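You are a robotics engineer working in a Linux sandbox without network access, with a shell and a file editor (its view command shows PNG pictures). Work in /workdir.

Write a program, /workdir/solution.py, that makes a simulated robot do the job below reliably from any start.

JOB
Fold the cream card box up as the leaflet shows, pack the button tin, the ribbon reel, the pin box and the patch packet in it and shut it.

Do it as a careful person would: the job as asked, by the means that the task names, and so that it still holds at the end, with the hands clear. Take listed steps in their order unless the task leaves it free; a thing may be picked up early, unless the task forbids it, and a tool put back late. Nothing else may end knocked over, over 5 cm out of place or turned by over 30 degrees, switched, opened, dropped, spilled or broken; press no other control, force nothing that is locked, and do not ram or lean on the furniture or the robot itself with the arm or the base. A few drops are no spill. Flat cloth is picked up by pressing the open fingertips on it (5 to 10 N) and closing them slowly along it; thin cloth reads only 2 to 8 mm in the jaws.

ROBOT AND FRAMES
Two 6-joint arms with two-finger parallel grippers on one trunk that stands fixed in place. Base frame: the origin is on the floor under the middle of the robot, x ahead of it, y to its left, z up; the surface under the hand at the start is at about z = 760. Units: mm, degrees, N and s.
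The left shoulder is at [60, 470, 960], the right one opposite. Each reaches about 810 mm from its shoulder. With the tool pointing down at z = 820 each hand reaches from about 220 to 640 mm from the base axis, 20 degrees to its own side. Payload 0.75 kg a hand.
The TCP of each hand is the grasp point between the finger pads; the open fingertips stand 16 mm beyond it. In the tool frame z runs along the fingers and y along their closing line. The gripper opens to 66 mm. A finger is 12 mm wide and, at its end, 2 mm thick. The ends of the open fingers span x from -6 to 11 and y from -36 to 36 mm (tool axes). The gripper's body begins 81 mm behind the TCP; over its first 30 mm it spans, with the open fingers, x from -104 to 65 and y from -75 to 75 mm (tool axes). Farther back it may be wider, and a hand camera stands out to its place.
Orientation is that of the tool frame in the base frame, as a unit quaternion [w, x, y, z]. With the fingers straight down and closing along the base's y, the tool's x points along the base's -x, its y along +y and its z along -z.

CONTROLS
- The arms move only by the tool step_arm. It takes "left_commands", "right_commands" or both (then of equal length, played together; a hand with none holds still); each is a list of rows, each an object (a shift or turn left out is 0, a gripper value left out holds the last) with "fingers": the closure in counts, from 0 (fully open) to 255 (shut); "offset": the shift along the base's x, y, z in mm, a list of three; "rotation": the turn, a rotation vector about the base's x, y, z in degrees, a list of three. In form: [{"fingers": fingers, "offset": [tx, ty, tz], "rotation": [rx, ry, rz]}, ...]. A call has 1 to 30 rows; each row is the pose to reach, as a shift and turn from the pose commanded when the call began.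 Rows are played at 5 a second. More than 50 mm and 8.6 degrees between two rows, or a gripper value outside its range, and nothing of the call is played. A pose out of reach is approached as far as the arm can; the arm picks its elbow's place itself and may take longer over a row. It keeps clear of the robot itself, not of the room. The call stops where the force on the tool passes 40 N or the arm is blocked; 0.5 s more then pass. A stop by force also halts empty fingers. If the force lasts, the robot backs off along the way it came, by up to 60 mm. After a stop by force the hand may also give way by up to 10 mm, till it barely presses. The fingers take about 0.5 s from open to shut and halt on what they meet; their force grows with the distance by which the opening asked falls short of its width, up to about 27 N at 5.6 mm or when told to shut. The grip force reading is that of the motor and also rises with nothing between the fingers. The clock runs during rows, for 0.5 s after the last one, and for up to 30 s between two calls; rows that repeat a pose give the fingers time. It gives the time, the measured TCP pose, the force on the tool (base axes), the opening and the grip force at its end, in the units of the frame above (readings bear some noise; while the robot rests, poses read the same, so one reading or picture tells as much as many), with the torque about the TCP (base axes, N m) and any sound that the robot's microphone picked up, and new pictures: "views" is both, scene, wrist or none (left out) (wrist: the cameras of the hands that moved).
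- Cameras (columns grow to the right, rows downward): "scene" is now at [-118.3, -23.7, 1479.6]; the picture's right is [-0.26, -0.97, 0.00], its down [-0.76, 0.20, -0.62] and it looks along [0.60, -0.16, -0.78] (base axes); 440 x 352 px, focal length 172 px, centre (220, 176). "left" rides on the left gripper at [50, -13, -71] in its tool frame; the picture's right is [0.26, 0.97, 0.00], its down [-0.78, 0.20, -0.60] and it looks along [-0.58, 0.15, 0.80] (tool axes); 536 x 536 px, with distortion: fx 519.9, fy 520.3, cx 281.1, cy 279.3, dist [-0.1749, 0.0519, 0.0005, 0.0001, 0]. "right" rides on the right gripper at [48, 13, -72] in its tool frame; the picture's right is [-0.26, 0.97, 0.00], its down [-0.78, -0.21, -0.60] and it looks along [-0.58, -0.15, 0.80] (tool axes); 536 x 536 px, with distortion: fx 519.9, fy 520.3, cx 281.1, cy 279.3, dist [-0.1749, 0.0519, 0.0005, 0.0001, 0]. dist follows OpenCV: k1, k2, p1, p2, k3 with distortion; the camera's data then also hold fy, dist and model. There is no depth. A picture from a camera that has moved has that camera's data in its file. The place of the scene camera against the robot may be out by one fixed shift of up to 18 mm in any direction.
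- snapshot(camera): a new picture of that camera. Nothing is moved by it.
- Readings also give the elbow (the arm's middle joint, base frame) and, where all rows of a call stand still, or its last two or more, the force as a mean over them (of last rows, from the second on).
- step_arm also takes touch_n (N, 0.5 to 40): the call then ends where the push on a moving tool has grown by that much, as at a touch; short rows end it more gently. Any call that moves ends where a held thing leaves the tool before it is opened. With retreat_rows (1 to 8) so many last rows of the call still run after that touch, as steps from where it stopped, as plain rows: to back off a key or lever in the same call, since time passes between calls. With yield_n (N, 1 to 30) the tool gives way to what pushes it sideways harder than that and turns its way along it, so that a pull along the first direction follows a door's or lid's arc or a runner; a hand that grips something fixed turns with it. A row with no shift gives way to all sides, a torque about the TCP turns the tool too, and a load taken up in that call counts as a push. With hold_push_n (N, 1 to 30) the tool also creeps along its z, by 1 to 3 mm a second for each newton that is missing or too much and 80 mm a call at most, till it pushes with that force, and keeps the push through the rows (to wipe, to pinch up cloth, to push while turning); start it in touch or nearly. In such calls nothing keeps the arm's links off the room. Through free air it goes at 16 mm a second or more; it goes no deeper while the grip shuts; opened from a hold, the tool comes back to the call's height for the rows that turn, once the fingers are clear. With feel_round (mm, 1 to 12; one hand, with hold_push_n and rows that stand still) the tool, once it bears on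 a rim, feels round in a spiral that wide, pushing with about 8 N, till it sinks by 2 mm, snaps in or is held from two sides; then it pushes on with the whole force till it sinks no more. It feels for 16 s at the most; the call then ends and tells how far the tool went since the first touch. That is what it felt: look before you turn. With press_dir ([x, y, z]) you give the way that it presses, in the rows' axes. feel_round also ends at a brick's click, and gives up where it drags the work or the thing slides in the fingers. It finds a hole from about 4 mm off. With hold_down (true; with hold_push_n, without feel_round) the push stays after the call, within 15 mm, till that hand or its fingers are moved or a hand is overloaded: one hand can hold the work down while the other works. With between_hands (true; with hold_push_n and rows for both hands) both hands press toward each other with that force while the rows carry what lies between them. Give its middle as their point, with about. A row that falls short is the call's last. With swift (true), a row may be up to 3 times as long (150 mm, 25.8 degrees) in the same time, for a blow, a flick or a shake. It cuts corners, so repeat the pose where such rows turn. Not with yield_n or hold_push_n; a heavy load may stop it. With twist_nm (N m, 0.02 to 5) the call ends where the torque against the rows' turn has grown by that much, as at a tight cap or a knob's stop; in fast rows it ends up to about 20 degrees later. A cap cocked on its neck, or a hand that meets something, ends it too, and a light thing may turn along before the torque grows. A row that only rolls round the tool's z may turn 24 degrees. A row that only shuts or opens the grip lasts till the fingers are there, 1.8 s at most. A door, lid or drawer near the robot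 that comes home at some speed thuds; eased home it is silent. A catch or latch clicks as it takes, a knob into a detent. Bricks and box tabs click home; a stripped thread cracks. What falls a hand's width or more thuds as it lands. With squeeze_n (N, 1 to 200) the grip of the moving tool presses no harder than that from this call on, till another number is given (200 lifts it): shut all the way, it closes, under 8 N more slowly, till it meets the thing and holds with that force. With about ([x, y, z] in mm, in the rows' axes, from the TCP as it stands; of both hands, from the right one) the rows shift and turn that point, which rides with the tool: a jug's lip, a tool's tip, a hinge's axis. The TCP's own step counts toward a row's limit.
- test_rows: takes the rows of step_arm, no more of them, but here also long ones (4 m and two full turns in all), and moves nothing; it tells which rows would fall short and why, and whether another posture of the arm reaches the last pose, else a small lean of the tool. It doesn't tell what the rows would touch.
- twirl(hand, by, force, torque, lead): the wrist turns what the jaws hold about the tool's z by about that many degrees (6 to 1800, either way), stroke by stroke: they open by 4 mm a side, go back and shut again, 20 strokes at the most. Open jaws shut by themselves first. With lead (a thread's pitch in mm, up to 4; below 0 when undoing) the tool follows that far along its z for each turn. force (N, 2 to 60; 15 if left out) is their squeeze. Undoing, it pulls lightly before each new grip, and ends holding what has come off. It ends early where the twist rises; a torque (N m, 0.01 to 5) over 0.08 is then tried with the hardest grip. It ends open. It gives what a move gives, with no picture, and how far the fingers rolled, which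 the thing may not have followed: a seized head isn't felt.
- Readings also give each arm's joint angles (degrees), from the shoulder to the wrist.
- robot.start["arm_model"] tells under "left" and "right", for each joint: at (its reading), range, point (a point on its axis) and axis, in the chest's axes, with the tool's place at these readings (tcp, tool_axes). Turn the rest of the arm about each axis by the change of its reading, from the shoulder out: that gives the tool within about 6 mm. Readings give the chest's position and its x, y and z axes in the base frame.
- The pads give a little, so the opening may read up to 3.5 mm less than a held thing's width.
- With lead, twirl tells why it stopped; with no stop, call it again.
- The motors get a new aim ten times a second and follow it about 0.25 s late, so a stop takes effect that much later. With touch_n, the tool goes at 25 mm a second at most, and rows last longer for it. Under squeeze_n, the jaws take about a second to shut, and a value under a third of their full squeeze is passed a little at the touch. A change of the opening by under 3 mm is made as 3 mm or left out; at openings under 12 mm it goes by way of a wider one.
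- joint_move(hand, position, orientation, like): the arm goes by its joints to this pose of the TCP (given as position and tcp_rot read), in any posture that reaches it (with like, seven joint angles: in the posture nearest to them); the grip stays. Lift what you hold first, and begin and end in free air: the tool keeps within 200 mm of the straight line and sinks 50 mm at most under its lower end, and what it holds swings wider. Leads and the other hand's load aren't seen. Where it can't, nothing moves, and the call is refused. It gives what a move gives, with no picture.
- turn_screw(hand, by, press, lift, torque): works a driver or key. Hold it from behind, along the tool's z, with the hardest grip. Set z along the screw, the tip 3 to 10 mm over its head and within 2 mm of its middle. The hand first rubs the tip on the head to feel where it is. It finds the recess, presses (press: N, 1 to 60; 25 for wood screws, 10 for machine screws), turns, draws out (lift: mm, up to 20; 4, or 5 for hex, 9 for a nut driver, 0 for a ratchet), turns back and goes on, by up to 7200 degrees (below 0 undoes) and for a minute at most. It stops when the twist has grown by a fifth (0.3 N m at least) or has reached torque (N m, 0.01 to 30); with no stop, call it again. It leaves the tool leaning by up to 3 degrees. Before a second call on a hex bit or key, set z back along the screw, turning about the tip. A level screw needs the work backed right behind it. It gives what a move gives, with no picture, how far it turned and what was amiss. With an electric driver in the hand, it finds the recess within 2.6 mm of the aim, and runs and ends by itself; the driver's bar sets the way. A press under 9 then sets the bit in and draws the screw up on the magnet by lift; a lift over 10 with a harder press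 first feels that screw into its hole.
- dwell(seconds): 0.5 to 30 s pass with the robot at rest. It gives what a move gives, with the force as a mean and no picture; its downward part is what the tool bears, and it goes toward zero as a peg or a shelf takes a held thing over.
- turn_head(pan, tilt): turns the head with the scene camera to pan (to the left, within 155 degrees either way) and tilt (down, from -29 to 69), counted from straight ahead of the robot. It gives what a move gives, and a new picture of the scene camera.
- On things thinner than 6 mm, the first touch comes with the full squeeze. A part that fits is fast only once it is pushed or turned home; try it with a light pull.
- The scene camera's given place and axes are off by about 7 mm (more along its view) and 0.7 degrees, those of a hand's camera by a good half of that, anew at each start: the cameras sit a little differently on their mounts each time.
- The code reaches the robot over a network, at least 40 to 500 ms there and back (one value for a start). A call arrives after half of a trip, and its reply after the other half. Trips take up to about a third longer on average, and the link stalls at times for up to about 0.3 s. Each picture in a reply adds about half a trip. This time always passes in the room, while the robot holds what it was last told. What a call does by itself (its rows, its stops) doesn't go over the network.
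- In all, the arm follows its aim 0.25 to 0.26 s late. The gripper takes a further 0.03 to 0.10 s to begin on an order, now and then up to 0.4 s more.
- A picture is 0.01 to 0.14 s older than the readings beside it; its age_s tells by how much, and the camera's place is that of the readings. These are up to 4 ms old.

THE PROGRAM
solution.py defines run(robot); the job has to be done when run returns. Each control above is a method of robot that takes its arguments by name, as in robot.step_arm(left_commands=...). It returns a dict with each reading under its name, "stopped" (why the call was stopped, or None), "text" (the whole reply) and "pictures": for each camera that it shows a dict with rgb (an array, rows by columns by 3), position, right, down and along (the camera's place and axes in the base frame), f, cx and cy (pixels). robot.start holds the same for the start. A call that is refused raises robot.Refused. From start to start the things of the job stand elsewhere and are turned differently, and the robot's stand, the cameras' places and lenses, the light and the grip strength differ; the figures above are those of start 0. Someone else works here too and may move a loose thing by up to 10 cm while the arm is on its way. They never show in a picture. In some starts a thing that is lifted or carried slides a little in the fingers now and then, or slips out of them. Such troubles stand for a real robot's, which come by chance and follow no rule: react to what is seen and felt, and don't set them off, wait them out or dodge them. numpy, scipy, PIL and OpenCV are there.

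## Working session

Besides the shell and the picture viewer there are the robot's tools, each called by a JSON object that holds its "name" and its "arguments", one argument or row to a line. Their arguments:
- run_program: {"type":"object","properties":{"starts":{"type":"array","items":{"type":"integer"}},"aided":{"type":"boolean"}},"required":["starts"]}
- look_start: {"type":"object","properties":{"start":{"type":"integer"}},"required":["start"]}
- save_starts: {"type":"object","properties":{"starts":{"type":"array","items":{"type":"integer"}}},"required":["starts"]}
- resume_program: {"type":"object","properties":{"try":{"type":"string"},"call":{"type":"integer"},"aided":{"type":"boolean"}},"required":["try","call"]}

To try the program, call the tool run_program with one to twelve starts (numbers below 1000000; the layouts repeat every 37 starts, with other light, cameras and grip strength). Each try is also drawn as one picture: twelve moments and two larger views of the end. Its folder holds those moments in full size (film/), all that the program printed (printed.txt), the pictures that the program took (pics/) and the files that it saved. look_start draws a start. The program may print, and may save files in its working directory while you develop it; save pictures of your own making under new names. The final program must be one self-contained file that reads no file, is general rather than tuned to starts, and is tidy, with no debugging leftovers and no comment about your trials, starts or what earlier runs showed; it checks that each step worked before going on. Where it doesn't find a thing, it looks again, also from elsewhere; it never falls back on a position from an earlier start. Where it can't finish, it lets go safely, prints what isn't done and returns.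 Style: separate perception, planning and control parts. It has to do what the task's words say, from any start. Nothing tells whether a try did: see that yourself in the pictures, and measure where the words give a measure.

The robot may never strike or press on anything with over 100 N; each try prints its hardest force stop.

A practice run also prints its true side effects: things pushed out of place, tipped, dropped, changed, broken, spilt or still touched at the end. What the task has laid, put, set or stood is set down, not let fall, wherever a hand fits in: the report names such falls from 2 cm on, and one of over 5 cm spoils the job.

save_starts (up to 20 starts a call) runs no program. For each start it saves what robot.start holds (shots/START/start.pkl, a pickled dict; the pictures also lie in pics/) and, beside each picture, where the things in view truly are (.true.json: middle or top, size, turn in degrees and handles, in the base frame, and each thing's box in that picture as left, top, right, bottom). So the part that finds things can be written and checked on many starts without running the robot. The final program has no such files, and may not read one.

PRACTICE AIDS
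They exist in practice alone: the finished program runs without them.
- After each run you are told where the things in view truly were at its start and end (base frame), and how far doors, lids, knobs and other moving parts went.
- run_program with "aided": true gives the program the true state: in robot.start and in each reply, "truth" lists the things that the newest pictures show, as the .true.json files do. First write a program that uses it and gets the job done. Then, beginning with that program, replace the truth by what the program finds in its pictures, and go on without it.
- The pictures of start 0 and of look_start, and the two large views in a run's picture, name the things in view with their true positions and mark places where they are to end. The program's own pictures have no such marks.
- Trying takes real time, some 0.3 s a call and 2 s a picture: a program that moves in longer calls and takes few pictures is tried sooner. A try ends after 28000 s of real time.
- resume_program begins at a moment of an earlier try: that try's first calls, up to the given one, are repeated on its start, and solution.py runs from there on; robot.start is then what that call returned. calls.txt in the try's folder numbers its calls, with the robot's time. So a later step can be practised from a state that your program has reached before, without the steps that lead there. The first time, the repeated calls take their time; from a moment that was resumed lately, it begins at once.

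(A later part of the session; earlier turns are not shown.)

```bash
cd /workdir; cut -c1-230 runs/039_start19/log.txt | head -32; echo; cut -c1-230 runs/040_start19/log.txt | head -22; echo; cut -c1-250 runs/051_start24/log.txt; cut -c1-250 runs/052_start19/log.txt; cut -c1-250 runs/057_start19/log.txt | head -8
```

```text
--- ['side+']
sync 0.9000000000000004 [ 0.4 -0.1 -2.1]
d8 | 0 g-0.9 N24 P+5 | 14 g-0.9 N22 P+7 | 33 g-1.7 N22 P+7 | 52 g-2.8 N19 P+9 => got 50 rest 22.8 moved [-3.6 -1.7  0.1]
d16 | 23 g+1.0 N23 P+4 | 43 g-0.6 N22 P+1 | 63 g-1.1 N24 P-0 | 81 g-2.2 N17 P+7 => got 83 rest 39.0 moved [-3.9 -1.3  0.1]
d25 | 68 g-0.6 N23 P+3 | 91 g+0.4 N26 P-3 | 114 g-0.0 N21 P+3 | 134 g-1.0 N20 P+5 => got 135 rest 70.0 moved [-3.5 -1.3  0.3]
--- ['side-']
d8 | 0 g-4.0 N19 P+1 | 8 g-0.5 N22 P+3 | 28 g-1.2 N30 P+6 | 48 g-1.7 N26 P+6 => got 45 rest 19.6 moved [-0.6  0.3  0.4]
d15 | 20 g-0.1 N19 P-0 | 40 g-0.5 N22 P+1 | 59 g-0.6 N27 P+4 | 74 g-1.3 N28 P+3 => got 75 rest 35.8 moved [-0.8  0.   0.1]
d23 | 59 g+0.0 N20 P+4 | 85 g-0.9 N22 P+4 | 112 g-2.1 N24 P+5 | 133 g-1.4 N26 P+7 => got 135 rest 70.3 moved [0.  0.4 0.1]
bear+ flip 1 51 | -0/70 g66 N21 | -0/87 g66 N19 | -0/81 g66 N21 | -0/72 g49 N19 | -0/67 g23 N26 | -0/67 g11 N26 => rest 73.7 66.7 moved [ 0.4  1.  -0.2]
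fear+ flip 0 87 | -0/67 g65 N23 | 23/86 g66 N22 | 49/80 g66 N19 | 79/72 g51 N21 | 115/66 g20 N24 | 136/66 g10 N24 => rest 71.2 66.0 moved [-0.3 -2.6 -0.1]
fear- flip 0 68 | -0/70 g64 N20 | 22/91 g64 N17 | 51/87 g64 N22 | 85/77 g51 N22 | 123/69 g24 N19 | 142/69 g14 N21 => rest 75.5 68.4 moved [-2.6 -3.   0.3]
bear- flip 1 82 | -0/68 g64 N19 | -0/89 g65 N20 | -0/86 g66 N21 | -0/77 g48 N22 | -0/69 g18 N20 | -0/69 g12 N24 => rest 72.3 68.3 moved [-2.3  4.3 -0.1]
CHECKPOINT ears 239.7
--- ['top', 'inner']
d3 | 0 g-2.5 N24 P+2 | 13 g-0.8 N20 P+4 | 33 g-1.3 N25 P+2 | 51 g-2.1 N20 P+5 => got 50 rest 10.7 moved [-2.  -2.6  0.1]
d5 | 11 g-1.7 N23 P+4 | 24 g-0.8 N21 P+4 | 48 g-1.2 N24 P+5 | 65 g-2.7 N18 P+7 => got 66 rest 23.1 moved [-2.3 -3.8  0.3]
d11 | 23 g+0.8 N26 P+3 | 48 g-0.4 N24 P+1 | 66 g-2.5 N18 P+3 | 83 g-1.7 N22 P+4 => got 88 rest 35.8 moved [-2.6 -3.4  0.2]
d18 | 62 g-0.6 N21 P+3 | 88 g-1.4 N25 P-0 | 111 g-1.9 N23 P-0 | 132 g-2.3 N23 P+1 | 138 g+0.1 N26 P+3 => got 160 rest 73.2 moved [-2.   0.   0.2]
CHECKPOINT hem 344.1
--- ['front']
d6 | 0 g-3.7 N19 P+2 | 4 g-4.2 N20 P+3 | 6 g-4.5 N23 P+3 | 5 g-4.6 N22 P+2 => got 50 rest 0.0 moved [-2.2 -5.   0.3]
d6 | 0 g-11.0 N23 P+1 | 4 g-4.0 N22 P+1 | 6 g-4.5 N18 P+2 => got 30 rest 0.0 moved [-1.7 -4.3  0.4]
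d6 | 0 g-6.2 N24 P+1 | 9 g-4.9 N19 P+3 | 8 g-5.8 N19 P+3 => got 30 rest 0.0 moved [-3.2 -4.8  0.4]
d6 | 0 g-7.6 N22 P+1 | 6 g-5.5 N19 P+2 | 7 g-4.2 N19 P+4 => got 30 rest 0.0 moved [-2.9 -5.1  0.5]
[ 376.  -263.7    1.4]
dragged [-2.7 -19.8 111.9] [-0.9 45.9 111.7] F [0.5 -0.5 -2.1] g65.7/0.0 (-5.1 3.4 0.0|-0.0 0.0 0.5) side+=66.0 front=0.5 fear+=70.8 top=71.4 bear+=73.2 side-=68.3 inner=1.4 fear-=75.0 bear-=71.9
CHECKPOINT wall 442.8
left 40 12 True [-58.2  58.7  60.3 -60.   38.3 164.8]
hold at [ 96.5 -25.    0. ]
hold [106.1 -27.3 12.8] [76.0 -27.4 1.9] F [5.3 1.3 20.6] g32.0/6.8 (-4.7 3.5 -0.2|0.0 0.0 0.6) side+=92.1 fear+=70.7 top=71.4 side-=68.3 inner=1.4 fear-=75.0
sync 0.8999999999999773 [-1.4  1.7 -4.3]

RESUME ears 239.7 239.7
--- ['top', 'inner']
d2 | 0 g-4.6 N24 P+3 | 5 g-0.2 N19 P+6 => got 0.0 rest 0.8 moved [-1.2 -2.6  0.1]
d2 | 1 g-4.6 N20 P+3 | 5 g-0.2 N17 P+5 => got 1 rest 0.6 moved [-1.4 -3.1  0.1]
d2 | 0 g-4.2 N23 P+1 | 5 g-0.2 N19 P+4 => got 1 rest 0.7 moved [-1.1 -2.9  0.1]
0.0 0.7
--- ['top', 'inner']
STOP stopped in row 8 (right hand): the held thing left the tool;
d3 | 1 g-1.5 N21 P+4 | 13 g-0.5 N20 P+5 | 37 g-0.8 N26 P+1 | 54 g-3.9 N14 P+6 => got 56 rest 18.7 moved [-1.9 -5.2  0.4]
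d10 | 19 g+2.2 N24 P+3 | 43 g+0.1 N23 P+1 | 62 g-0.5 N21 P+1 | 80 g-2.7 N20 P+6 => got 84 rest 37.6 moved [-1.6 -3.4  0.2]
d18 | 68 g+0.1 N23 P+2 | 92 g-0.2 N26 P-2 | 117 g-1.5 N23 P-1 | 144 g-1.1 N23 P-0 | 159 g-0.9 N26 P+3 => got 158 rest 84.6 moved [-3.5  0.3  0.2]
9.3 75.3
CHECKPOINT hem 367.9
--- ['front']
sync 0.8999999999999773 [ 4.1 -0.6  4.3]
STOP stopped in row 1 (right hand): the force on the tool passed 
d6 | 0 g-1.6 N18 P+2 | 12 g-1.4 N22 P+3 | 32 g-2.0 N21 P+3 | 51 g-2.8 N26 P+2 => got 50 rest 20.3 moved [-1.9 -3.5 -0. ]
STOP stopped in row 8 (right hand): the held thing left the tool;
d9 | 20 g+2.9 N23 P+3 | 40 g-0.5 N24 P-1 | 60 g-2.0 N20 P+1 | 68 g-3.7 N18 P+6 => got 80 rest 36.0 moved [ -2.2 -10.5   0.4]
sync 0.8999999999999773 [ 2.2 -0.4  3.6]
[ 376.  -260.     1.1]
dragged [-2.7 -11.7 112.5] [-1.7 54.2 112.5] F [-0.2 0.4 -2.7] g65.9/0.0 (-5.1 3.3 0.1|-0.0 0.1 0.5) bear-=71.8 side-=66.6 bear+=73.1 fear-=75.1 side+=65.6 front=34.8 inner=70.5 top=9.4 fear+=70.8

RESUME side 109.0 109.0
--- ['side+']
STOP stopped in row 4 (right hand): the held thing left the tool;
STOP stopped in row 1 (right hand): the held thing left the tool;
d42 | 94 g-1.2 N22 P-1 | 111 g-0.1 N17 P+3 | 133 g-2.2 N22 P+6 | 140 g+0.7 N17 P+5 => got 150 rest 80.1 moved [-5.7 -2.2  0.5]
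--- ['side+']
sync 1.0999999999999943 [1.4 1.4 2.1]
STOP stopped in row 5 (right hand): the held thing left the tool;
d42 | 99 g-1.4 N22 P-0 | 123 g-2.4 N22 P+5 | 140 g+0.2 N16 P+7 | 147 g+4.2 N26 P+11 => got 165 rest 84.3 moved [-5.2 -1.6  0.1]
RESUME wings 972.2 972.2
--- ['wing-']
d47 | 98 g+0.6 N28 P+6 | 122 g+0.3 N27 P+7 | 148 g-1.5 N24 P+1 => got 150 rest 78.6 moved [2.1 0.  0. ]
--- ['wing-']
d48 | 101 g+0.6 N29 P+6 | 123 g-1.6 N25 P+6 | 138 g+0.4 N28 P+2 | 161 g+0.5 N27 P+2 => got 165 rest 86.6 moved [ 3.2  0.2 -0. ]
--- ['wing+']
SHORT right hand out of reach, approached as far as the arm can: row 2 (row 2: joint 6 at its end (1 is at the shoulder); short by 4.0 mm and 1.0 
d47 | 100 g+1.9 N23 P-2 | 112 g+9.2 N19 P+1 | 149 g+1.0 N18 P+2 => got 150 rest 78.2 moved [-2.4  0.7 -0.3]
--- ['flap']
d47 | 105 g-2.3 N22 P+1 | 125 g+1.6 N27 P+3 | 154 g-1.2 N29 P-0 => got 150 rest 82.1 moved [-1.2  2.  -0.3]
--- ['flap']
d47 | 113 g-0.8 N22 P+1 | 134 g-0.7 N23 P+3 | 149 g+1.2 N28 P+0 | 168 g-0.0 N26 P+1 => got 165 rest 92.2 moved [-1.7  3.2 -0.2]
CHECKPOINT over 1094.1
RESUME pinch 1145.8 1145.8
sync 0.900000000000091 [0.1 0.4 2.4]
--- ['wing+']
SHORT right hand out of reach, approached as far as the arm can: row 10 (row 10: the arm can't take that pose from this posture; short by 4.0 mm a
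SHORT right hand out of reach, approached as far as the arm can: row 2 (row 2: the arm can't take that pose from this posture; short by 3.0 mm and
d48 | 107 g+2.2 N25 P-5 | 120 g+7.7 N20 P-4 | 155 g-0.7 N16 P+1 | 172 g+1.1 N22 P+3 => got 175 rest 100.0 moved [8.2 6.8 2.7]
--- ['wing-']
d48 | 123 g-1.6 N25 P+2 | 142 g-1.2 N24 P+3 | 158 g-2.2 N22 P-0 | 171 g-0.5 N27 P-2 => got 175 rest 96.3 moved [-0.1 -0.  -0.1]
```

```bash
cd /workdir; for r in 034 035 036 037 038; do echo "## $r"; cut -c1-200 runs/${r}_start19/log.txt | head -26; done
```

```text
## 034
RESUME wall 432.1 432.1
[ 360.1 -283.     2.6]
CHECKPOINT dragged 450.2
left 35 -12 True [-71.5  57.8  50.9   4.9  34.3  96.8]
sync 0.8999999999999773 [-0.7 -1.2 -0.8]
raise [-53.3 111.9 29.6] [-53.1 57.5 67.2] F [-2.3 7.7 0.5] g66.1/0.1 (-4.8 3.4 -0.2|0.0 0.1 0.4) inner=58.0 top=8.7 front=55.0 fear+=72.5 fear-=75.8 side+=65.9 side-=66.8
raise [-53.2 104.5 32.9] [-52.7 50.0 70.3] F [-2.2 10.4 0.6] g66.1/0.2 (-4.9 3.4 -0.2|0.0 0.1 0.5) inner=58.0 top=8.7 front=68.6 fear+=72.5 fear-=79.7 side+=65.5 side-=66.8
raise [-53.0 95.6 35.0] [-52.5 41.1 72.4] F [-3.1 11.3 2.4] g66.1/0.0 (-4.9 3.4 -0.2|0.1 0.1 0.5) inner=58.0 top=7.3 front=84.9 fear+=72.5 fear-=93.4 side+=65.5 side-=66.8
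push0 [-53.3 95.7 33.6] [-52.9 41.2 71.0] F [-2.9 7.8 1.7] g66.1/0.0 (-4.9 3.3 -0.2|0.0 0.1 0.5) inner=58.0 top=7.3 front=84.8 fear+=72.5 fear-=93.3 side+=65.5 side-=66.8
push1 [-53.3 95.0 33.5] [-52.9 41.9 70.3] F [0.3 -1.5 2.8] g64.6/11.7 (-4.8 3.0 -0.2|0.1 0.1 0.6) inner=62.2 top=4.7 front=84.2 fear+=72.5 fear-=92.4 side+=65.6 side-=66.9
push2 [-53.6 96.2 32.3] [-53.1 49.4 64.7] F [0.4 2.8 4.0] g56.9/20.0 (-4.1 -2.3 -0.0|-0.1 0.1 1.9) inner=82.1 top=2.2 front=69.1 fear+=72.5 fear-=80.2 side+=67.6 side-=67.5
push3 [-53.6 97.2 31.3] [-53.1 51.9 63.0] F [-2.3 5.3 2.6] g55.3/22.2 (-3.7 -2.9 -0.2|-0.0 0.0 2.1) inner=85.7 top=2.2 front=65.6 fear+=72.5 fear-=78.8 side+=68.1 side-=68.1
push4 [-53.5 97.3 31.0] [-53.1 52.3 62.8] F [-1.5 5.6 4.9] g55.1/21.0 (-3.7 -3.2 -0.1|0.0 0.0 2.0) inner=86.7 top=2.2 front=64.5 fear+=72.5 fear-=78.4 side+=68.3 side-=68.3
push5 [-53.7 97.3 30.7] [-53.1 53.0 62.3] F [-1.6 5.4 6.6] g54.4/25.0 (-3.5 -3.8 -0.2|-0.1 0.0 2.2) inner=88.1 top=2.2 front=63.1 fear+=72.5 fear-=77.8 side+=68.6 side-=68.6
CHECKPOINT held 482.3
## 035
RESUME dragged 450.2 450.2
left 35 0 True [-65.5  52.9  65.1 -45.5  21.7 146. ]
sync 0.8999999999999773 [ 0.  -0.4 -2.3]
raise [-54.1 95.5 46.4] [-54.1 50.8 95.2] F [-2.7 7.6 -0.7] g66.1/0.0 (-4.9 3.4 -0.2|0.0 0.1 0.5) inner=57.9 front=85.8 top=7.2 fear-=94.8 side-=66.8 fear+=72.5 side+=65.5
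fix [-53.2 93.1 50.7] [-53.2 48.4 99.4] F [-2.0 8.8 0.0] g66.1/0.1 (-4.9 3.4 -0.2|0.0 0.1 0.5) inner=57.3 front=89.0 top=7.0 fear-=99.7 side-=67.0 fear+=72.5 side+=65.8
fix [-53.0 91.5 51.1] [-52.9 47.2 100.1] F [1.6 0.3 -0.5] g66.1/0.1 (-4.9 3.4 -0.2|0.1 0.1 0.5) inner=56.9 front=90.4 top=7.0 fear-=101.9 side-=67.2 fear+=72.5 side+=65.9
push0 [-54.4 89.9 54.1] [-54.6 64.2 83.3] F [3.1 -4.4 -2.0] g38.9/0.3 (-5.0 3.0 -0.2|-0.0 0.0 0.7) inner=55.7 front=91.5 top=6.4 fear-=102.3 side-=68.1 fear+=72.5 side+=66.9
push1 [-54.5 87.4 53.2] [-54.2 59.6 85.4] F [-2.3 7.8 8.1] g42.5/0.1 (-5.0 3.0 -0.3|0.0 -0.0 0.7) inner=55.0 front=94.3 top=6.4 fear-=106.6 side-=68.8 fear+=72.5 side+=67.6
push2 [-55.2 89.6 38.7] [-55.1 58.9 73.2] F [1.2 1.9 4.8] g46.1/1.3 (-5.0 3.1 -0.3|0.0 0.0 0.7) inner=56.9 front=93.3 top=6.8 fear-=105.0 side-=69.6 fear+=72.5 side+=68.4
push3 [-54.9 90.2 37.5] [-54.8 57.8 70.6] F [-0.5 3.2 8.3] g46.4/3.5 (-5.0 3.0 -0.2|0.1 -0.0 0.7) inner=61.4 front=93.5 top=6.9 fear-=107.0 side-=70.4 fear+=72.5 side+=69.4
push4 [-54.9 89.4 38.0] [-54.8 56.4 68.4] F [-0.1 -0.1 11.1] g44.8/4.1 (-5.0 3.1 -0.2|0.1 -0.0 0.7) inner=64.1 front=94.4 top=7.0 fear-=109.4 side-=71.3 fear+=72.5 side+=70.3
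push5 [-54.7 88.4 39.5] [-54.7 55.1 67.3] F [0.1 1.1 12.7] g43.4/5.3 (-4.9 3.1 -0.2|0.1 -0.1 0.6) inner=65.5 front=95.3 top=7.1 fear-=111.4 side-=72.1 fear+=72.5 side+=71.2
push6 [-54.8 87.8 41.1] [-54.9 55.2 65.8] F [-0.3 2.2 14.6] g40.9/6.3 (-5.0 3.1 -0.2|0.1 0.1 0.7) inner=67.3 front=95.7 top=7.2 fear-=112.8 side-=72.8 fear+=72.5 side+=71.9
push7 [-54.8 87.4 41.3] [-54.8 56.2 64.8] F [2.3 -2.3 16.5] g39.1/8.1 (-5.0 3.1 -0.1|0.1 0.0 0.7) inner=69.0 front=95.7 top=7.2 fear-=113.7 side-=73.4 fear+=72.5 side+=72.6
CHECKPOINT held 491.8
## 036
RESUME dragged 450.2 450.2
left 30 -24 False [ -74.4   52.    69.7   62.8   15.9 -145. ]
sync 0.8999999999999773 [-3.4 -0.9 -4. ]
raise [-53.1 48.8 96.9] [-53.5 92.7 47.5] F [1.7 1.4 -1.7] g66.1/0.1 (-4.7 3.3 -0.1|-0.0 0.1 0.5) inner=56.5 front=48.5 fear-=104.1 side-=67.4 fear+=72.5 side+=66.2
push0 [-55.2 63.5 88.3] [-55.0 89.7 58.0] F [0.1 -0.5 0.5] g40.1/0.8 (-4.8 3.2 -0.3|-0.0 -0.0 0.6) inner=54.7 front=93.9 fear-=104.1 side-=68.9 fear+=72.5 side+=67.7
    [ 0.  -3.1 12.1] [-0.3  0.2 -0.  -0.   0.1 -0.3]
push1 [-55.1 63.3 72.4] [-55.2 92.9 39.4] F [-0.7 4.2 8.6] g44.3/3.7 (-4.8 3.2 -0.3|0.0 0.1 0.6) inner=61.0 front=91.6 fear-=104.1 side-=70.2 fear+=72.5 side+=69.1
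    [-0.1 -0.6  0.9] [-0.3  0.4 -0.3 -1.1  0.4  1.2]
push2 [-55.1 61.3 68.7] [-55.1 95.1 32.8] F [2.3 -4.3 14.3] g49.3/6.5 (-4.7 3.2 -0.3|-0.0 -0.1 0.6) inner=67.2 front=92.5 fear-=104.1 side-=71.9 fear+=72.5 side+=71.0
    [-0.1 -0.2  1.4] [-0.2  0.2  0.9 -0.5  0.1  1.5]
push3 [-55.4 57.7 64.8] [-55.3 94.4 30.6] F [3.6 -8.7 21.4] g50.2/9.1 (-4.9 3.3 -0.3|-0.0 -0.1 0.6) inner=72.2 front=95.4 fear-=104.1 side-=74.9 fear+=72.5 side+=74.3
    [-0.2 -2.7  1.7] [-0.   1.2  0.8 -0.6 -0.1  1.9]
push4 [-55.3 58.1 62.4] [-55.5 96.8 32.1] F [1.4 -1.2 24.4] g49.1/9.1 (-4.9 3.5 -0.2|-0.1 0.0 0.5) inner=76.4 front=94.9 fear-=104.1 side-=76.9 fear+=72.5 side+=76.6
    [-0.3 -1.7  4.4] [-0.   2.5  0.3 -1.   1.2  2.6]
push5 [-54.9 57.7 61.1] [-54.7 95.0 36.1] F [0.4 -4.1 28.6] g44.8/8.4 (-4.8 3.4 -0.2|0.0 -0.0 0.4) inner=77.3 front=94.8 fear-=104.1 side-=78.4 fear+=72.5 side+=78.2
    [ 0.3 -3.2  8.3] [-0.   2.7  0.6 -0.8  1.1  2.4]
push6 [-55.2 58.8 60.4] [-55.1 95.4 37.9] F [1.6 -3.1 28.0] g43.0/10.4 (-5.0 3.4 -0.2|-0.0 -0.1 0.4) inner=79.1 front=94.0 fear-=104.1 side-=79.2 fear+=72.5 side+=79.1
    [-0.  -3.4 11.8] [ 0.   3.3  0.  -1.1  1.6  2.8]
push7 [-55.2 58.3 59.9] [-54.7 91.4 39.1] F [2.2 -9.5 30.3] g39.1/10.7 (-4.9 3.5 -0.3|-0.0 -0.1 0.4) inner=79.8 front=94.1 fear-=104.1 side-=79.8 fear+=72.5 side+=79.7
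    [ 0.4 -6.9 15.8] [ 0.   3.3  0.  -1.1  1.6  2.8]
CHECKPOINT held 499.3
## 037
RESUME held 499.3 499.3
above [55.3 49.7 66.4] [55.3 105.7 66.4] F [0.6 0.5 1.8] g56.0/0.1 (-5.0 3.3 -0.1|-0.0 0.0 0.4) inner=82.5 front=92.6 side+=83.8 side-=83.5 fear-=116.8 top=15.4
D185 [53.3 48.9 52.6] [53.2 104.9 52.3] F [-2.0 -0.7 -0.6] g56.0/0.0 (-5.0 3.4 -0.2|0.0 0.0 0.4) inner=84.8 front=92.0 side+=85.3 side-=84.9 fear-=116.1 top=15.7
D195 [54.7 48.9 49.3] [54.8 104.9 49.3] F [1.9 0.6 0.9] g56.0/0.0 (-5.0 3.3 -0.1|-0.0 0.1 0.5) inner=87.2 front=91.4 side+=86.9 side-=86.3 fear-=115.0 top=16.2
D205 [54.3 51.4 44.9] [54.8 105.2 44.7] F [-10.0 -7.7 25.7] g53.8/2.8 (-5.0 3.4 -0.3|0.0 -0.0 0.5) inner=93.3 front=91.4 side+=89.9 side-=89.0 fear-=113.4 top=15.8
left [-57.4 76.5 20.2] [-57.3 105.8 4.7] F [-0.2 -0.5 5.2] g33.1/3.2 (-6.2 16.0 0.5|-0.0 0.1 -0.4) inner=128.8 front=90.3 side+=87.1 side-=87.1 fear-=89.8 top=20.5
D215 [52.4 56.5 28.2] [52.2 103.5 27.9] F [1.6 1.6 -2.7] g47.0/0.1 (-7.8 15.6 0.2|0.1 -0.0 -1.2) inner=128.8 front=90.3 side+=87.1 side-=87.1 fear-=89.8 top=19.8
D225 [55.6 60.2 31.5] [55.5 98.5 31.7] F [2.9 2.1 -2.2] g38.3/0.1 (-11.0 13.1 0.1|0.1 0.0 -3.5) inner=128.8 front=90.3 side+=87.1 side-=87.1 fear-=89.8 top=20.1
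D235 [54.2 64.4 25.4] [54.4 95.1 27.0] F [-2.1 -1.4 0.6] g30.8/0.8 (-13.9 11.0 0.2|-0.0 0.1 -5.3) inner=128.9 front=90.3 side+=87.1 side-=87.1 fear-=89.8 top=20.5
STOP stopped in row 2 (right hand): the held thing left the tool;
D245 [55.6 71.0 23.6] [55.5 95.1 26.3] F [1.2 1.9 -0.7] g24.3/2.9 (-9.3 8.2 0.0|0.1 0.0 -2.9) inner=128.0 front=90.4 side+=87.4 side-=87.4 fear-=89.9 top=24.8
D255 [56.3 78.1 21.6] [56.2 95.7 24.2] F [-0.7 -0.3 10.4] g17.8/5.1 (-7.1 7.0 -0.1|0.1 0.1 -1.5) inner=124.6 front=90.5 side+=87.8 side-=87.8 fear-=89.9 top=41.2
D265 [55.5 83.4 17.9] [55.5 95.4 19.6] F [-2.0 -2.6 9.6] g12.1/18.5 (-6.8 7.2 -0.1|-0.0 0.1 -1.3) inner=124.5 front=90.6 side+=88.0 side-=88.0 fear-=90.0 top=50.3
shut [55.8 85.9 17.1] [55.9 95.2 18.4] F [-2.5 -3.9 12.8] g9.4/25.8 (-6.9 7.1 -0.3|0.0 0.1 -1.3) inner=121.0 front=90.5 side+=88.1 side-=88.1 fear-=90.0 top=58.4
[]
CHECKPOINT clamp 551.0
down [55.9 85.7 17.0] [56.0 95.1 18.3] F [-0.6 -2.0 21.5] g9.4/25.7 (-6.8 7.1 -0.2|0.0 0.2 -1.3) inner=120.2 front=90.5 side+=88.1 side-=88.1 fear-=90.0 top=59.3
[]
up [58.8 75.4 121.8] [58.4 115.3 127.9] F [0.0 0.2 -2.5] g40.3/0.2 (-48.0 46.6 82.3|7.7 13.1 -2.1) inner=105.9 front=88.5 side+=86.2 side-=86.3 fear-=89.4 top=40.5
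## 038
RESUME clamp 551.0 551.0
out [-90.6 98.2 108.5] [-90.8 129.6 89.9] F [1.3 -6.5 -0.2] g36.5/0.0 (-4.8 3.4 -0.3|0.0 0.1 0.0) fear-=90.0 inner=120.3 front=90.5 top=59.2 side+=88.1 side-=88.1
above [-53.5 77.1 62.1] [-53.5 77.1 62.1] F [0.6 -0.7 1.2] g0.0/8.5 (-4.7 3.4 -0.2|-0.0 0.0 0.1) fear-=90.0 inner=120.0 front=90.5 top=59.5 side+=88.1 side-=88.1
f8 [-53.8 78.6 57.7] [-53.8 78.6 57.7] F [1.6 -1.8 8.3] g0.0/8.9 (-4.7 3.4 -0.2|-0.0 0.0 0.1) fear-=90.0 inner=119.9 front=90.5 top=59.5 side+=88.1 side-=88.1
f14 [-53.8 78.6 57.6] [-53.8 78.6 57.6] F [-0.9 -2.5 13.4] g0.0/8.4 (-4.7 3.4 -0.2|-0.0 0.0 0.1) fear-=90.0 inner=119.7 front=90.5 top=59.7 side+=88.0 side-=88.1
f20 [-53.8 79.1 57.5] [-53.8 79.1 57.5] F [2.6 -8.2 18.8] g0.0/8.5 (-4.8 3.6 0.1|-0.1 0.0 0.0) fear-=90.0 inner=119.4 front=90.5 top=60.1 side+=88.0 side-=88.1
f26 [-53.8 79.8 57.3] [-53.8 79.8 57.3] F [2.7 -11.6 25.6] g0.0/8.4 (-5.0 4.1 0.1|-0.1 0.0 0.1) fear-=90.0 inner=119.0 front=90.5 top=60.5 side+=88.0 side-=88.0
f32 [-53.8 80.2 57.1] [-53.8 80.2 57.1] F [3.7 -13.7 30.3] g0.0/8.7 (-5.1 4.5 0.1|-0.1 0.0 -0.1) fear-=90.0 inner=118.6 front=90.5 top=60.9 side+=88.0 side-=88.0
p [-53.8 80.2 57.1] [-53.8 80.2 57.1] F [3.7 -13.7 30.3] g0.0/8.7 (-5.1 4.5 0.1|-0.1 0.0 -0.1) fear-=90.0 inner=118.6 front=90.5 top=61.0 side+=88.0 side-=88.0
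tilt4 [55.6 85.3 16.0] [55.5 96.5 18.4] F [-0.8 0.0 17.9] g11.5/32.6 (-5.3 4.7 -0.1|-0.1 0.1 -0.1) fear-=89.9 inner=114.2 front=90.4 top=65.7 side+=88.1 side-=88.1
tilt8 [55.6 85.2 14.9] [55.6 98.9 18.8] F [1.5 2.6 16.1] g14.2/32.8 (-5.6 5.1 -0.1|-0.1 0.1 -0.3) fear-=89.9 inner=111.4 front=90.4 top=68.6 side+=88.3 side-=88.3
tilt12 [55.6 85.4 13.7] [55.5 101.3 19.4] F [2.7 3.4 14.2] g16.9/32.8 (-5.9 5.2 -0.1|-0.1 0.1 -0.3) fear-=90.0 inner=108.4 front=90.5 top=71.8 side+=88.4 side-=88.4
SOUND heard: click, click
open [52.0 76.1 4.9] [50.9 104.4 15.0] F [0.5 1.9 0.0] g30.1/0.4 (-6.1 5.4 1.2|-0.8 0.0 -0.3) fear-=89.6 inner=95.4 front=89.5 top=84.3 side+=88.9 side-=88.9
up [-56.0 89.5 54.6] [-56.0 89.5 54.6] F [1.2 -2.7 0.2] g0.0/8.7 (-14.6 8.9 0.1|-0.1 0.0 -5.1) fear-=89.6 inner=93.4 front=89.4 top=85.8 side+=89.0 side-=89.0
```

```bash
mkdir -p /workdir/src; cd /workdir/src; cat > a_geometry.py <<'E'
"""Folds the cream card box up, packs the four things from the tray in it and shuts it.

The file has five parts: geometry and models, perception, planning, control, and the job itself.
Poses are 4 x 4 matrices in the base frame; lengths are in mm, angles in degrees, forces in N.
"""
import itertools
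import re

import cv2
import numpy as np
from scipy.optimize import least_squares
from scipy.spatial.transform import Rotation

TABLE = 760.0


class Unfinished(Exception):
    """A step of the job could not be brought about."""


# ======================================================================================
# Geometry
# ======================================================================================

def unit(v):
    v = np.asarray(v, float)
    return v / np.linalg.norm(v)


def heading(angle):
    return np.array([np.cos(np.radians(angle)), np.sin(np.radians(angle))])


def bearing(v):
    return float(np.degrees(np.arctan2(v[1], v[0])))


def wrap(angle, period=360.0):
    return (angle + period / 2) % period - period / 2


def rot(axis, angle):
    x, y, z = np.eye(3)['xyz'.index(axis)] if isinstance(axis, str) else unit(axis)
    cos, sin = heading(angle)
    K = np.array([[0, -z, y], [z, 0, -x], [-y, x, 0]])
    return np.eye(3) + sin * K + (1 - cos) * K @ K


def rotvec(R):
    return Rotation.from_matrix(R).as_rotvec(degrees=True)


def from_rotvec(v):
    size = np.linalg.norm(v)
    return rot(v, size) if size > 1e-12 else np.eye(3)


def ortho(R):
    u, _, vt = np.linalg.svd(R)
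    return u @ vt


def pose(R, p):
    T = np.eye(4)
    T[:3, :3] = R
    T[:3, 3] = p
    return T


def shift(x, y, z):
    return pose(np.eye(3), (x, y, z))


def inv(T):
    return pose(T[:3, :3].T, -T[:3, :3].T @ T[:3, 3])


def apply(T, points):
    return np.asarray(points, float) @ T[:3, :3].T + T[:3, 3]


def turn_about(axis, point, angle):
    R = rot(axis, angle)
    return pose(R, point - R @ np.asarray(point, float))


def twist(x, about=np.zeros(3)):
    """The small motion x = (rotation vector, shift), turning about a point."""
    R = from_rotvec(x[:3])
    return pose(R, about - R @ about + x[3:6])


def apart(A, B):
    """Distance and angle between two poses."""
    return np.linalg.norm(B[:3, 3] - A[:3, 3]), np.linalg.norm(rotvec(B[:3, :3] @ A[:3, :3].T))


def blend(A, B, t):
    R = from_rotvec(t * rotvec(B[:3, :3] @ A[:3, :3].T)) @ A[:3, :3]
    return pose(R, A[:3, 3] + t * (B[:3, 3] - A[:3, 3]))


def above(T, height):
    return shift(0, 0, height) @ T


def drawn_back(T, length):
    return T @ shift(0, 0, -length)


def on_table(x, y, yaw):
    return pose(rot('z', yaw), (x, y, TABLE))


def place_of(T):
    return np.array([T[0, 3], T[1, 3], bearing(T[:2, 0])])


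def inside(polygon, x, y):
    within = np.zeros(np.shape(x), bool)
    for (x0, y0), (x1, y1) in zip(polygon, polygon[1:] + polygon[:1]):
        if y0 != y1:
            within ^= ((y0 > y) != (y1 > y)) & (x < x0 + (y - y0) * (x1 - x0) / (y1 - y0))
    return within


# ======================================================================================
# Model of the arms
# ======================================================================================

DOWN = np.diag([-1.0, 1.0, -1.0])
TIP = np.array([2.9, 0.0, 16.7])  # midway between the fingertips, in the tool frame
OPEN = 66.0
SHOULDER = {'left': np.array([60.0, 470.0, 960.0]), 'right': np.array([60.0, -470.0, 960.0])}
AXES = 'zyyzyz'
LINKS = ((0, 0, 0), (59.5, 0, 300), (0, 0, 200), (0, 0, 100), (0, 0, 104.8), (0, 0, 95.1))
MASSES = ((1, (20, 0, 200), 0.8), (2, (0, 0, 100), 0.33), (3, (0, 0, 60), 0.4),
          (4, (0, 0, 45), 0.12), (5, (-15, 0, 15), 0.75))
# Joint ranges, narrowed so as to keep off the stretched elbow and the straight wrist.
RANGES = np.array([[-170, 170], [-100, 66], [24, 168], [-168, 168], [19, 121], [-168, 168]], float)
SAG = np.array([0.14, 0.14, 0.13, 0.3, 0.28, 0.3])  # degrees per N m of weight
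COMPLIANCE = np.array([0.2, 0.18, 0.2, 0.4, 0.4, 0.5])  # degrees per N m of push
MOUNT = {
    'right': pose(ortho(np.array([[-0.2565, 0.9665, 0], [-0.776, -0.206, -0.596], [-0.576, -0.153, 0.803]]).T),
                  (48.6, 13.3, -73.4)),
    'left': pose(ortho(np.array([[0.2565, 0.9665, 0], [-0.776, 0.206, -0.596], [-0.576, 0.153, 0.803]]).T),
                 (48.8, -13.2, -72.4))}


def joint_frames(side, q):
    """The frames of the six joints, and that of the tool."""
    T = shift(*SHOULDER[side])
    chain = []
    for axis, angle, link in zip(AXES, q, LINKS):
        T = T @ pose(rot(axis, angle), (0, 0, 0))
        chain.append(T)
        T = T @ shift(*link)
    return chain + [T]


def forward(side, q):
    return joint_frames(side, q)[-1]


def inverse(side, T):
    """Joint angles for a tool pose with the elbow up, or None out of reach."""
    wrist = T[:3, 3] - 199.9 * T[:3, 2] - SHOULDER[side]
    upper, fore, crook = np.hypot(59.5, 300), 300.0, bearing((300, 59.5))
    cos = (wrist @ wrist - upper ** 2 - fore ** 2) / (2 * upper * fore)
    if abs(cos) > 1:
        return None
    bend = np.degrees(np.arccos(cos))
    q1 = bearing(wrist)
    q2 = bearing((wrist[2], np.hypot(*wrist[:2]))) - bearing((upper, 0) + fore * heading(bend)) - crook
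    q3 = bend + crook
    M = (rot('z', q1) @ rot('y', q2 + q3)).T @ T[:3, :3]
    q5 = np.degrees(np.arccos(np.clip(M[2, 2], -1, 1)))
    return np.array([q1, q2, q3, bearing(M[:2, 2]), q5, bearing((-M[2, 0], M[2, 1]))])


def torques(chain, point, force, joints=6):
    """What a force at a point asks of the first joints, in N m."""
    result = np.zeros(6)
    for j, frame in enumerate(chain[:joints]):
        result[j] = frame[:3, 'xyz'.index(AXES[j])] @ np.cross(point - frame[:3, 3], force) / 1000
    return result


def weight_torques(chain):
    return sum(torques(chain, apply(chain[k], centre), (0, 0, -9.81 * mass), k + 1) for k, centre, mass in MASSES)


def finger_points(sign, gap):
    """Points on the edges of one finger, in the tool frame."""
    return np.array([(x, sign * (gap / 2 + y), TIP[2] - h) for h in np.linspace(0, 62, 12)
                     for x, y in ((-2 - 0.41 * h, 0.12 * h), (7.8 + 0.41 * h, 0.12 * h),
                                  (7.8 + 0.25 * h, 1.3 + 0.43 * h), (-2 - 0.25 * h, 1.3 + 0.43 * h))])


def tip_pose(R, point, y=0.0, x=0.0):
    """The tool pose that has the place (x, y) in the plane of the fingertips at a point."""
    return pose(R, np.asarray(point, float) - R @ (TIP + (x, y, 0)))


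class Arm:
    """An arm's true geometry: offsets of its six joints, of its camera's mount and of its foot."""

    def __init__(self, side):
        self.side = side
        self.offsets = np.zeros(18)
        self.calibrated = False

    def foot(self):
        return twist(self.offsets[12:], SHOULDER[self.side])

    def mount(self):
        return MOUNT[self.side] @ twist(self.offsets[6:12])

    def tool(self, q):
        return self.foot() @ forward(self.side, q + self.offsets[:6])

    def joints(self, T):
        q = inverse(self.side, inv(self.foot()) @ T)
        return None if q is None else q - self.offsets[:6]

    def ease(self, *path):
        """How many degrees the joints keep inside their ranges along a path; negative if it can't be done."""
        Q = [self.joints(T) for T in path]
        if any(q is None for q in Q):
            return -999.0
        Q = np.array(Q)
        if len(Q) > 1 and np.abs(np.diff(Q, axis=0)).max() > 150:
            return -500.0
        return float(min((Q - RANGES[:, 0]).min(), (RANGES[:, 1] - Q).min()))


# ======================================================================================
# Model of the box
# ======================================================================================
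# Box frame: origin under the middle of the floor, y toward the front wall, z up.
# '+' names the panels on the side of +x, which lies away from the robot.

CARD = 3.0


def mirrored(points):
    return [(-x, y) for x, y in points][::-1]


def symmetric(points):
    return points + mirrored(points)


SIDE = [(96.5, -88.4), (147.3, -88.4), (147.3, 88.4), (96.5, 88.4)]
FRONT_EAR = [(99.6, 88.4), (145.6, 88.4), (145.6, 127.5), (135.4, 148), (99.6, 148)]
BACK_EAR = [(99.6, -146), (135.4, -146), (145.6, -126.7), (145.6, -88.4), (99.6, -88.4)]
WING = [(91.5, -309.4), (135.1, -291.8), (135, -195.4), (127.5, -180), (118.5, -166), (109, -156),
        (100, -150), (91.5, -148.5)]
SLOT = [(35, 82.6), (35, 87), (71.2, 87), (71.2, 82.6)]
# name: parent, middle of the crease, direction away from the parent, outline in the flat blank
PANELS = {
    'floor': (None, None, None, symmetric([(96.5, -91.5), (96.5, 91.5)])),
    'side+': ('floor', (96.5, 0), (1, 0), SIDE),
    'side-': ('floor', (-96.5, 0), (-1, 0), mirrored(SIDE)),
    'front ear+': ('side+', (122, 88.4), (0, 1), FRONT_EAR),
    'front ear-': ('side-', (-122, 88.4), (0, 1), mirrored(FRONT_EAR)),
    'back ear+': ('side+', (122, -88.4), (0, -1), BACK_EAR),
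    'back ear-': ('side-', (-122, -88.4), (0, -1), mirrored(BACK_EAR)),
    'front': ('floor', (0, 91.5), (0, 1), symmetric([(97.5, 91.5), (97.5, 142.6)])),
    'top': ('front', (0, 142.6), (0, 1), symmetric([(94, 142.6), (94, 149.3)])),
    'inner': ('top', (0, 149.3), (0, 1),
              symmetric([(94, 149.3), (91.6, 198.4), (71, 198.4), (69, 201.3), (38, 201.3), (36, 198.4)])),
    'back': ('floor', (0, -91.5), (0, -1), symmetric([(96.5, -142.7), (96.5, -91.5)])),
    'lid': ('back', (0, -142.7), (0, -1), symmetric([(92.9, -316), (92.9, -142.7)])),
    'wing+': ('lid', (91.5, -230), (1, 0), WING),
    'wing-': ('lid', (-91.5, -230), (-1, 0), mirrored(WING)),
    'flap': ('lid', (0, -316), (0, -1), symmetric([(75.1, -358.6), (87.5, -316)]))}
NAMES = list(PANELS)
HINGES = NAMES[1:]


def signed(name, sign):
    return name + ('+' if sign > 0 else '-')


def panel_frames(angles):
    """For each panel, the motion that takes it from the flat blank to its folded place."""
    frames = {'floor': np.eye(4)}
    for name in HINGES:
        parent, (x, y), (dx, dy), _ = PANELS[name]
        angle = angles.get(name, 0.0)
        frames[name] = frames[parent] @ turn_about((dy, -dx, 0), (x, y, CARD / 2), angle) if angle else frames[parent]
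    return frames


def rest_angle(reached):
    """Where a crease springs back to from the farthest angle that it was bent to."""
    return max(0.0, 0.6 * (reached - 14))


class Box:
    """What is known of the box: its pose, the angles of its creases, and how far each is in doubt."""

    def __init__(self, T, angles=None, doubt=None):
        self.pose = T
        self.angles = {**dict.fromkeys(HINGES, 0.0), **(angles or {})}
        self.doubt = dict(doubt or {})

    def expect(self, name, angle, doubt=8.0):
        self.angles[name] = float(angle)
        self.doubt[name] = doubt

    def point(self, x, y, z):
        return apply(self.pose, (x, y, z))

    def facing(self, R):
        """A tool orientation that is given in the box's axes, counted from straight down."""
        return self.pose[:3, :3] @ R @ DOWN
E
grep -h "right hand out of reach" /workdir/runs/05*/log.txt | head -3; sed -n 1,12p /workdir/runs/057_start19/calls.txt | cut -c1-200; cat /workdir/runs/057_start19/printed.txt | head
```

```text
SHORT right hand out of reach, approached as far as the arm can: row 2 (row 2: joint 6 at its end (1 is at the shoulder); short by 4.0 mm and 1.0 
SHORT right hand out of reach, approached as far as the arm can: row 8 (row 8: the arm can't take that pose from this posture; short by 2.0 mm and
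SHORT right hand out of reach, approached as far as the arm can: row 1 (row 1: the arm can't take that pose from this posture; short by 4.0 mm and
1 3.5 s step_arm
2 3.7 s snapshot
3 7.1 s step_arm
4 8.0 s joint_move
5 10.1 s step_arm
6 11.6 s step_arm
7 13.5 s step_arm
8 14.5 s step_arm
9 15.6 s step_arm
10 16.7 s step_arm
11 18.4 s step_arm
12 20.3 s step_arm
```

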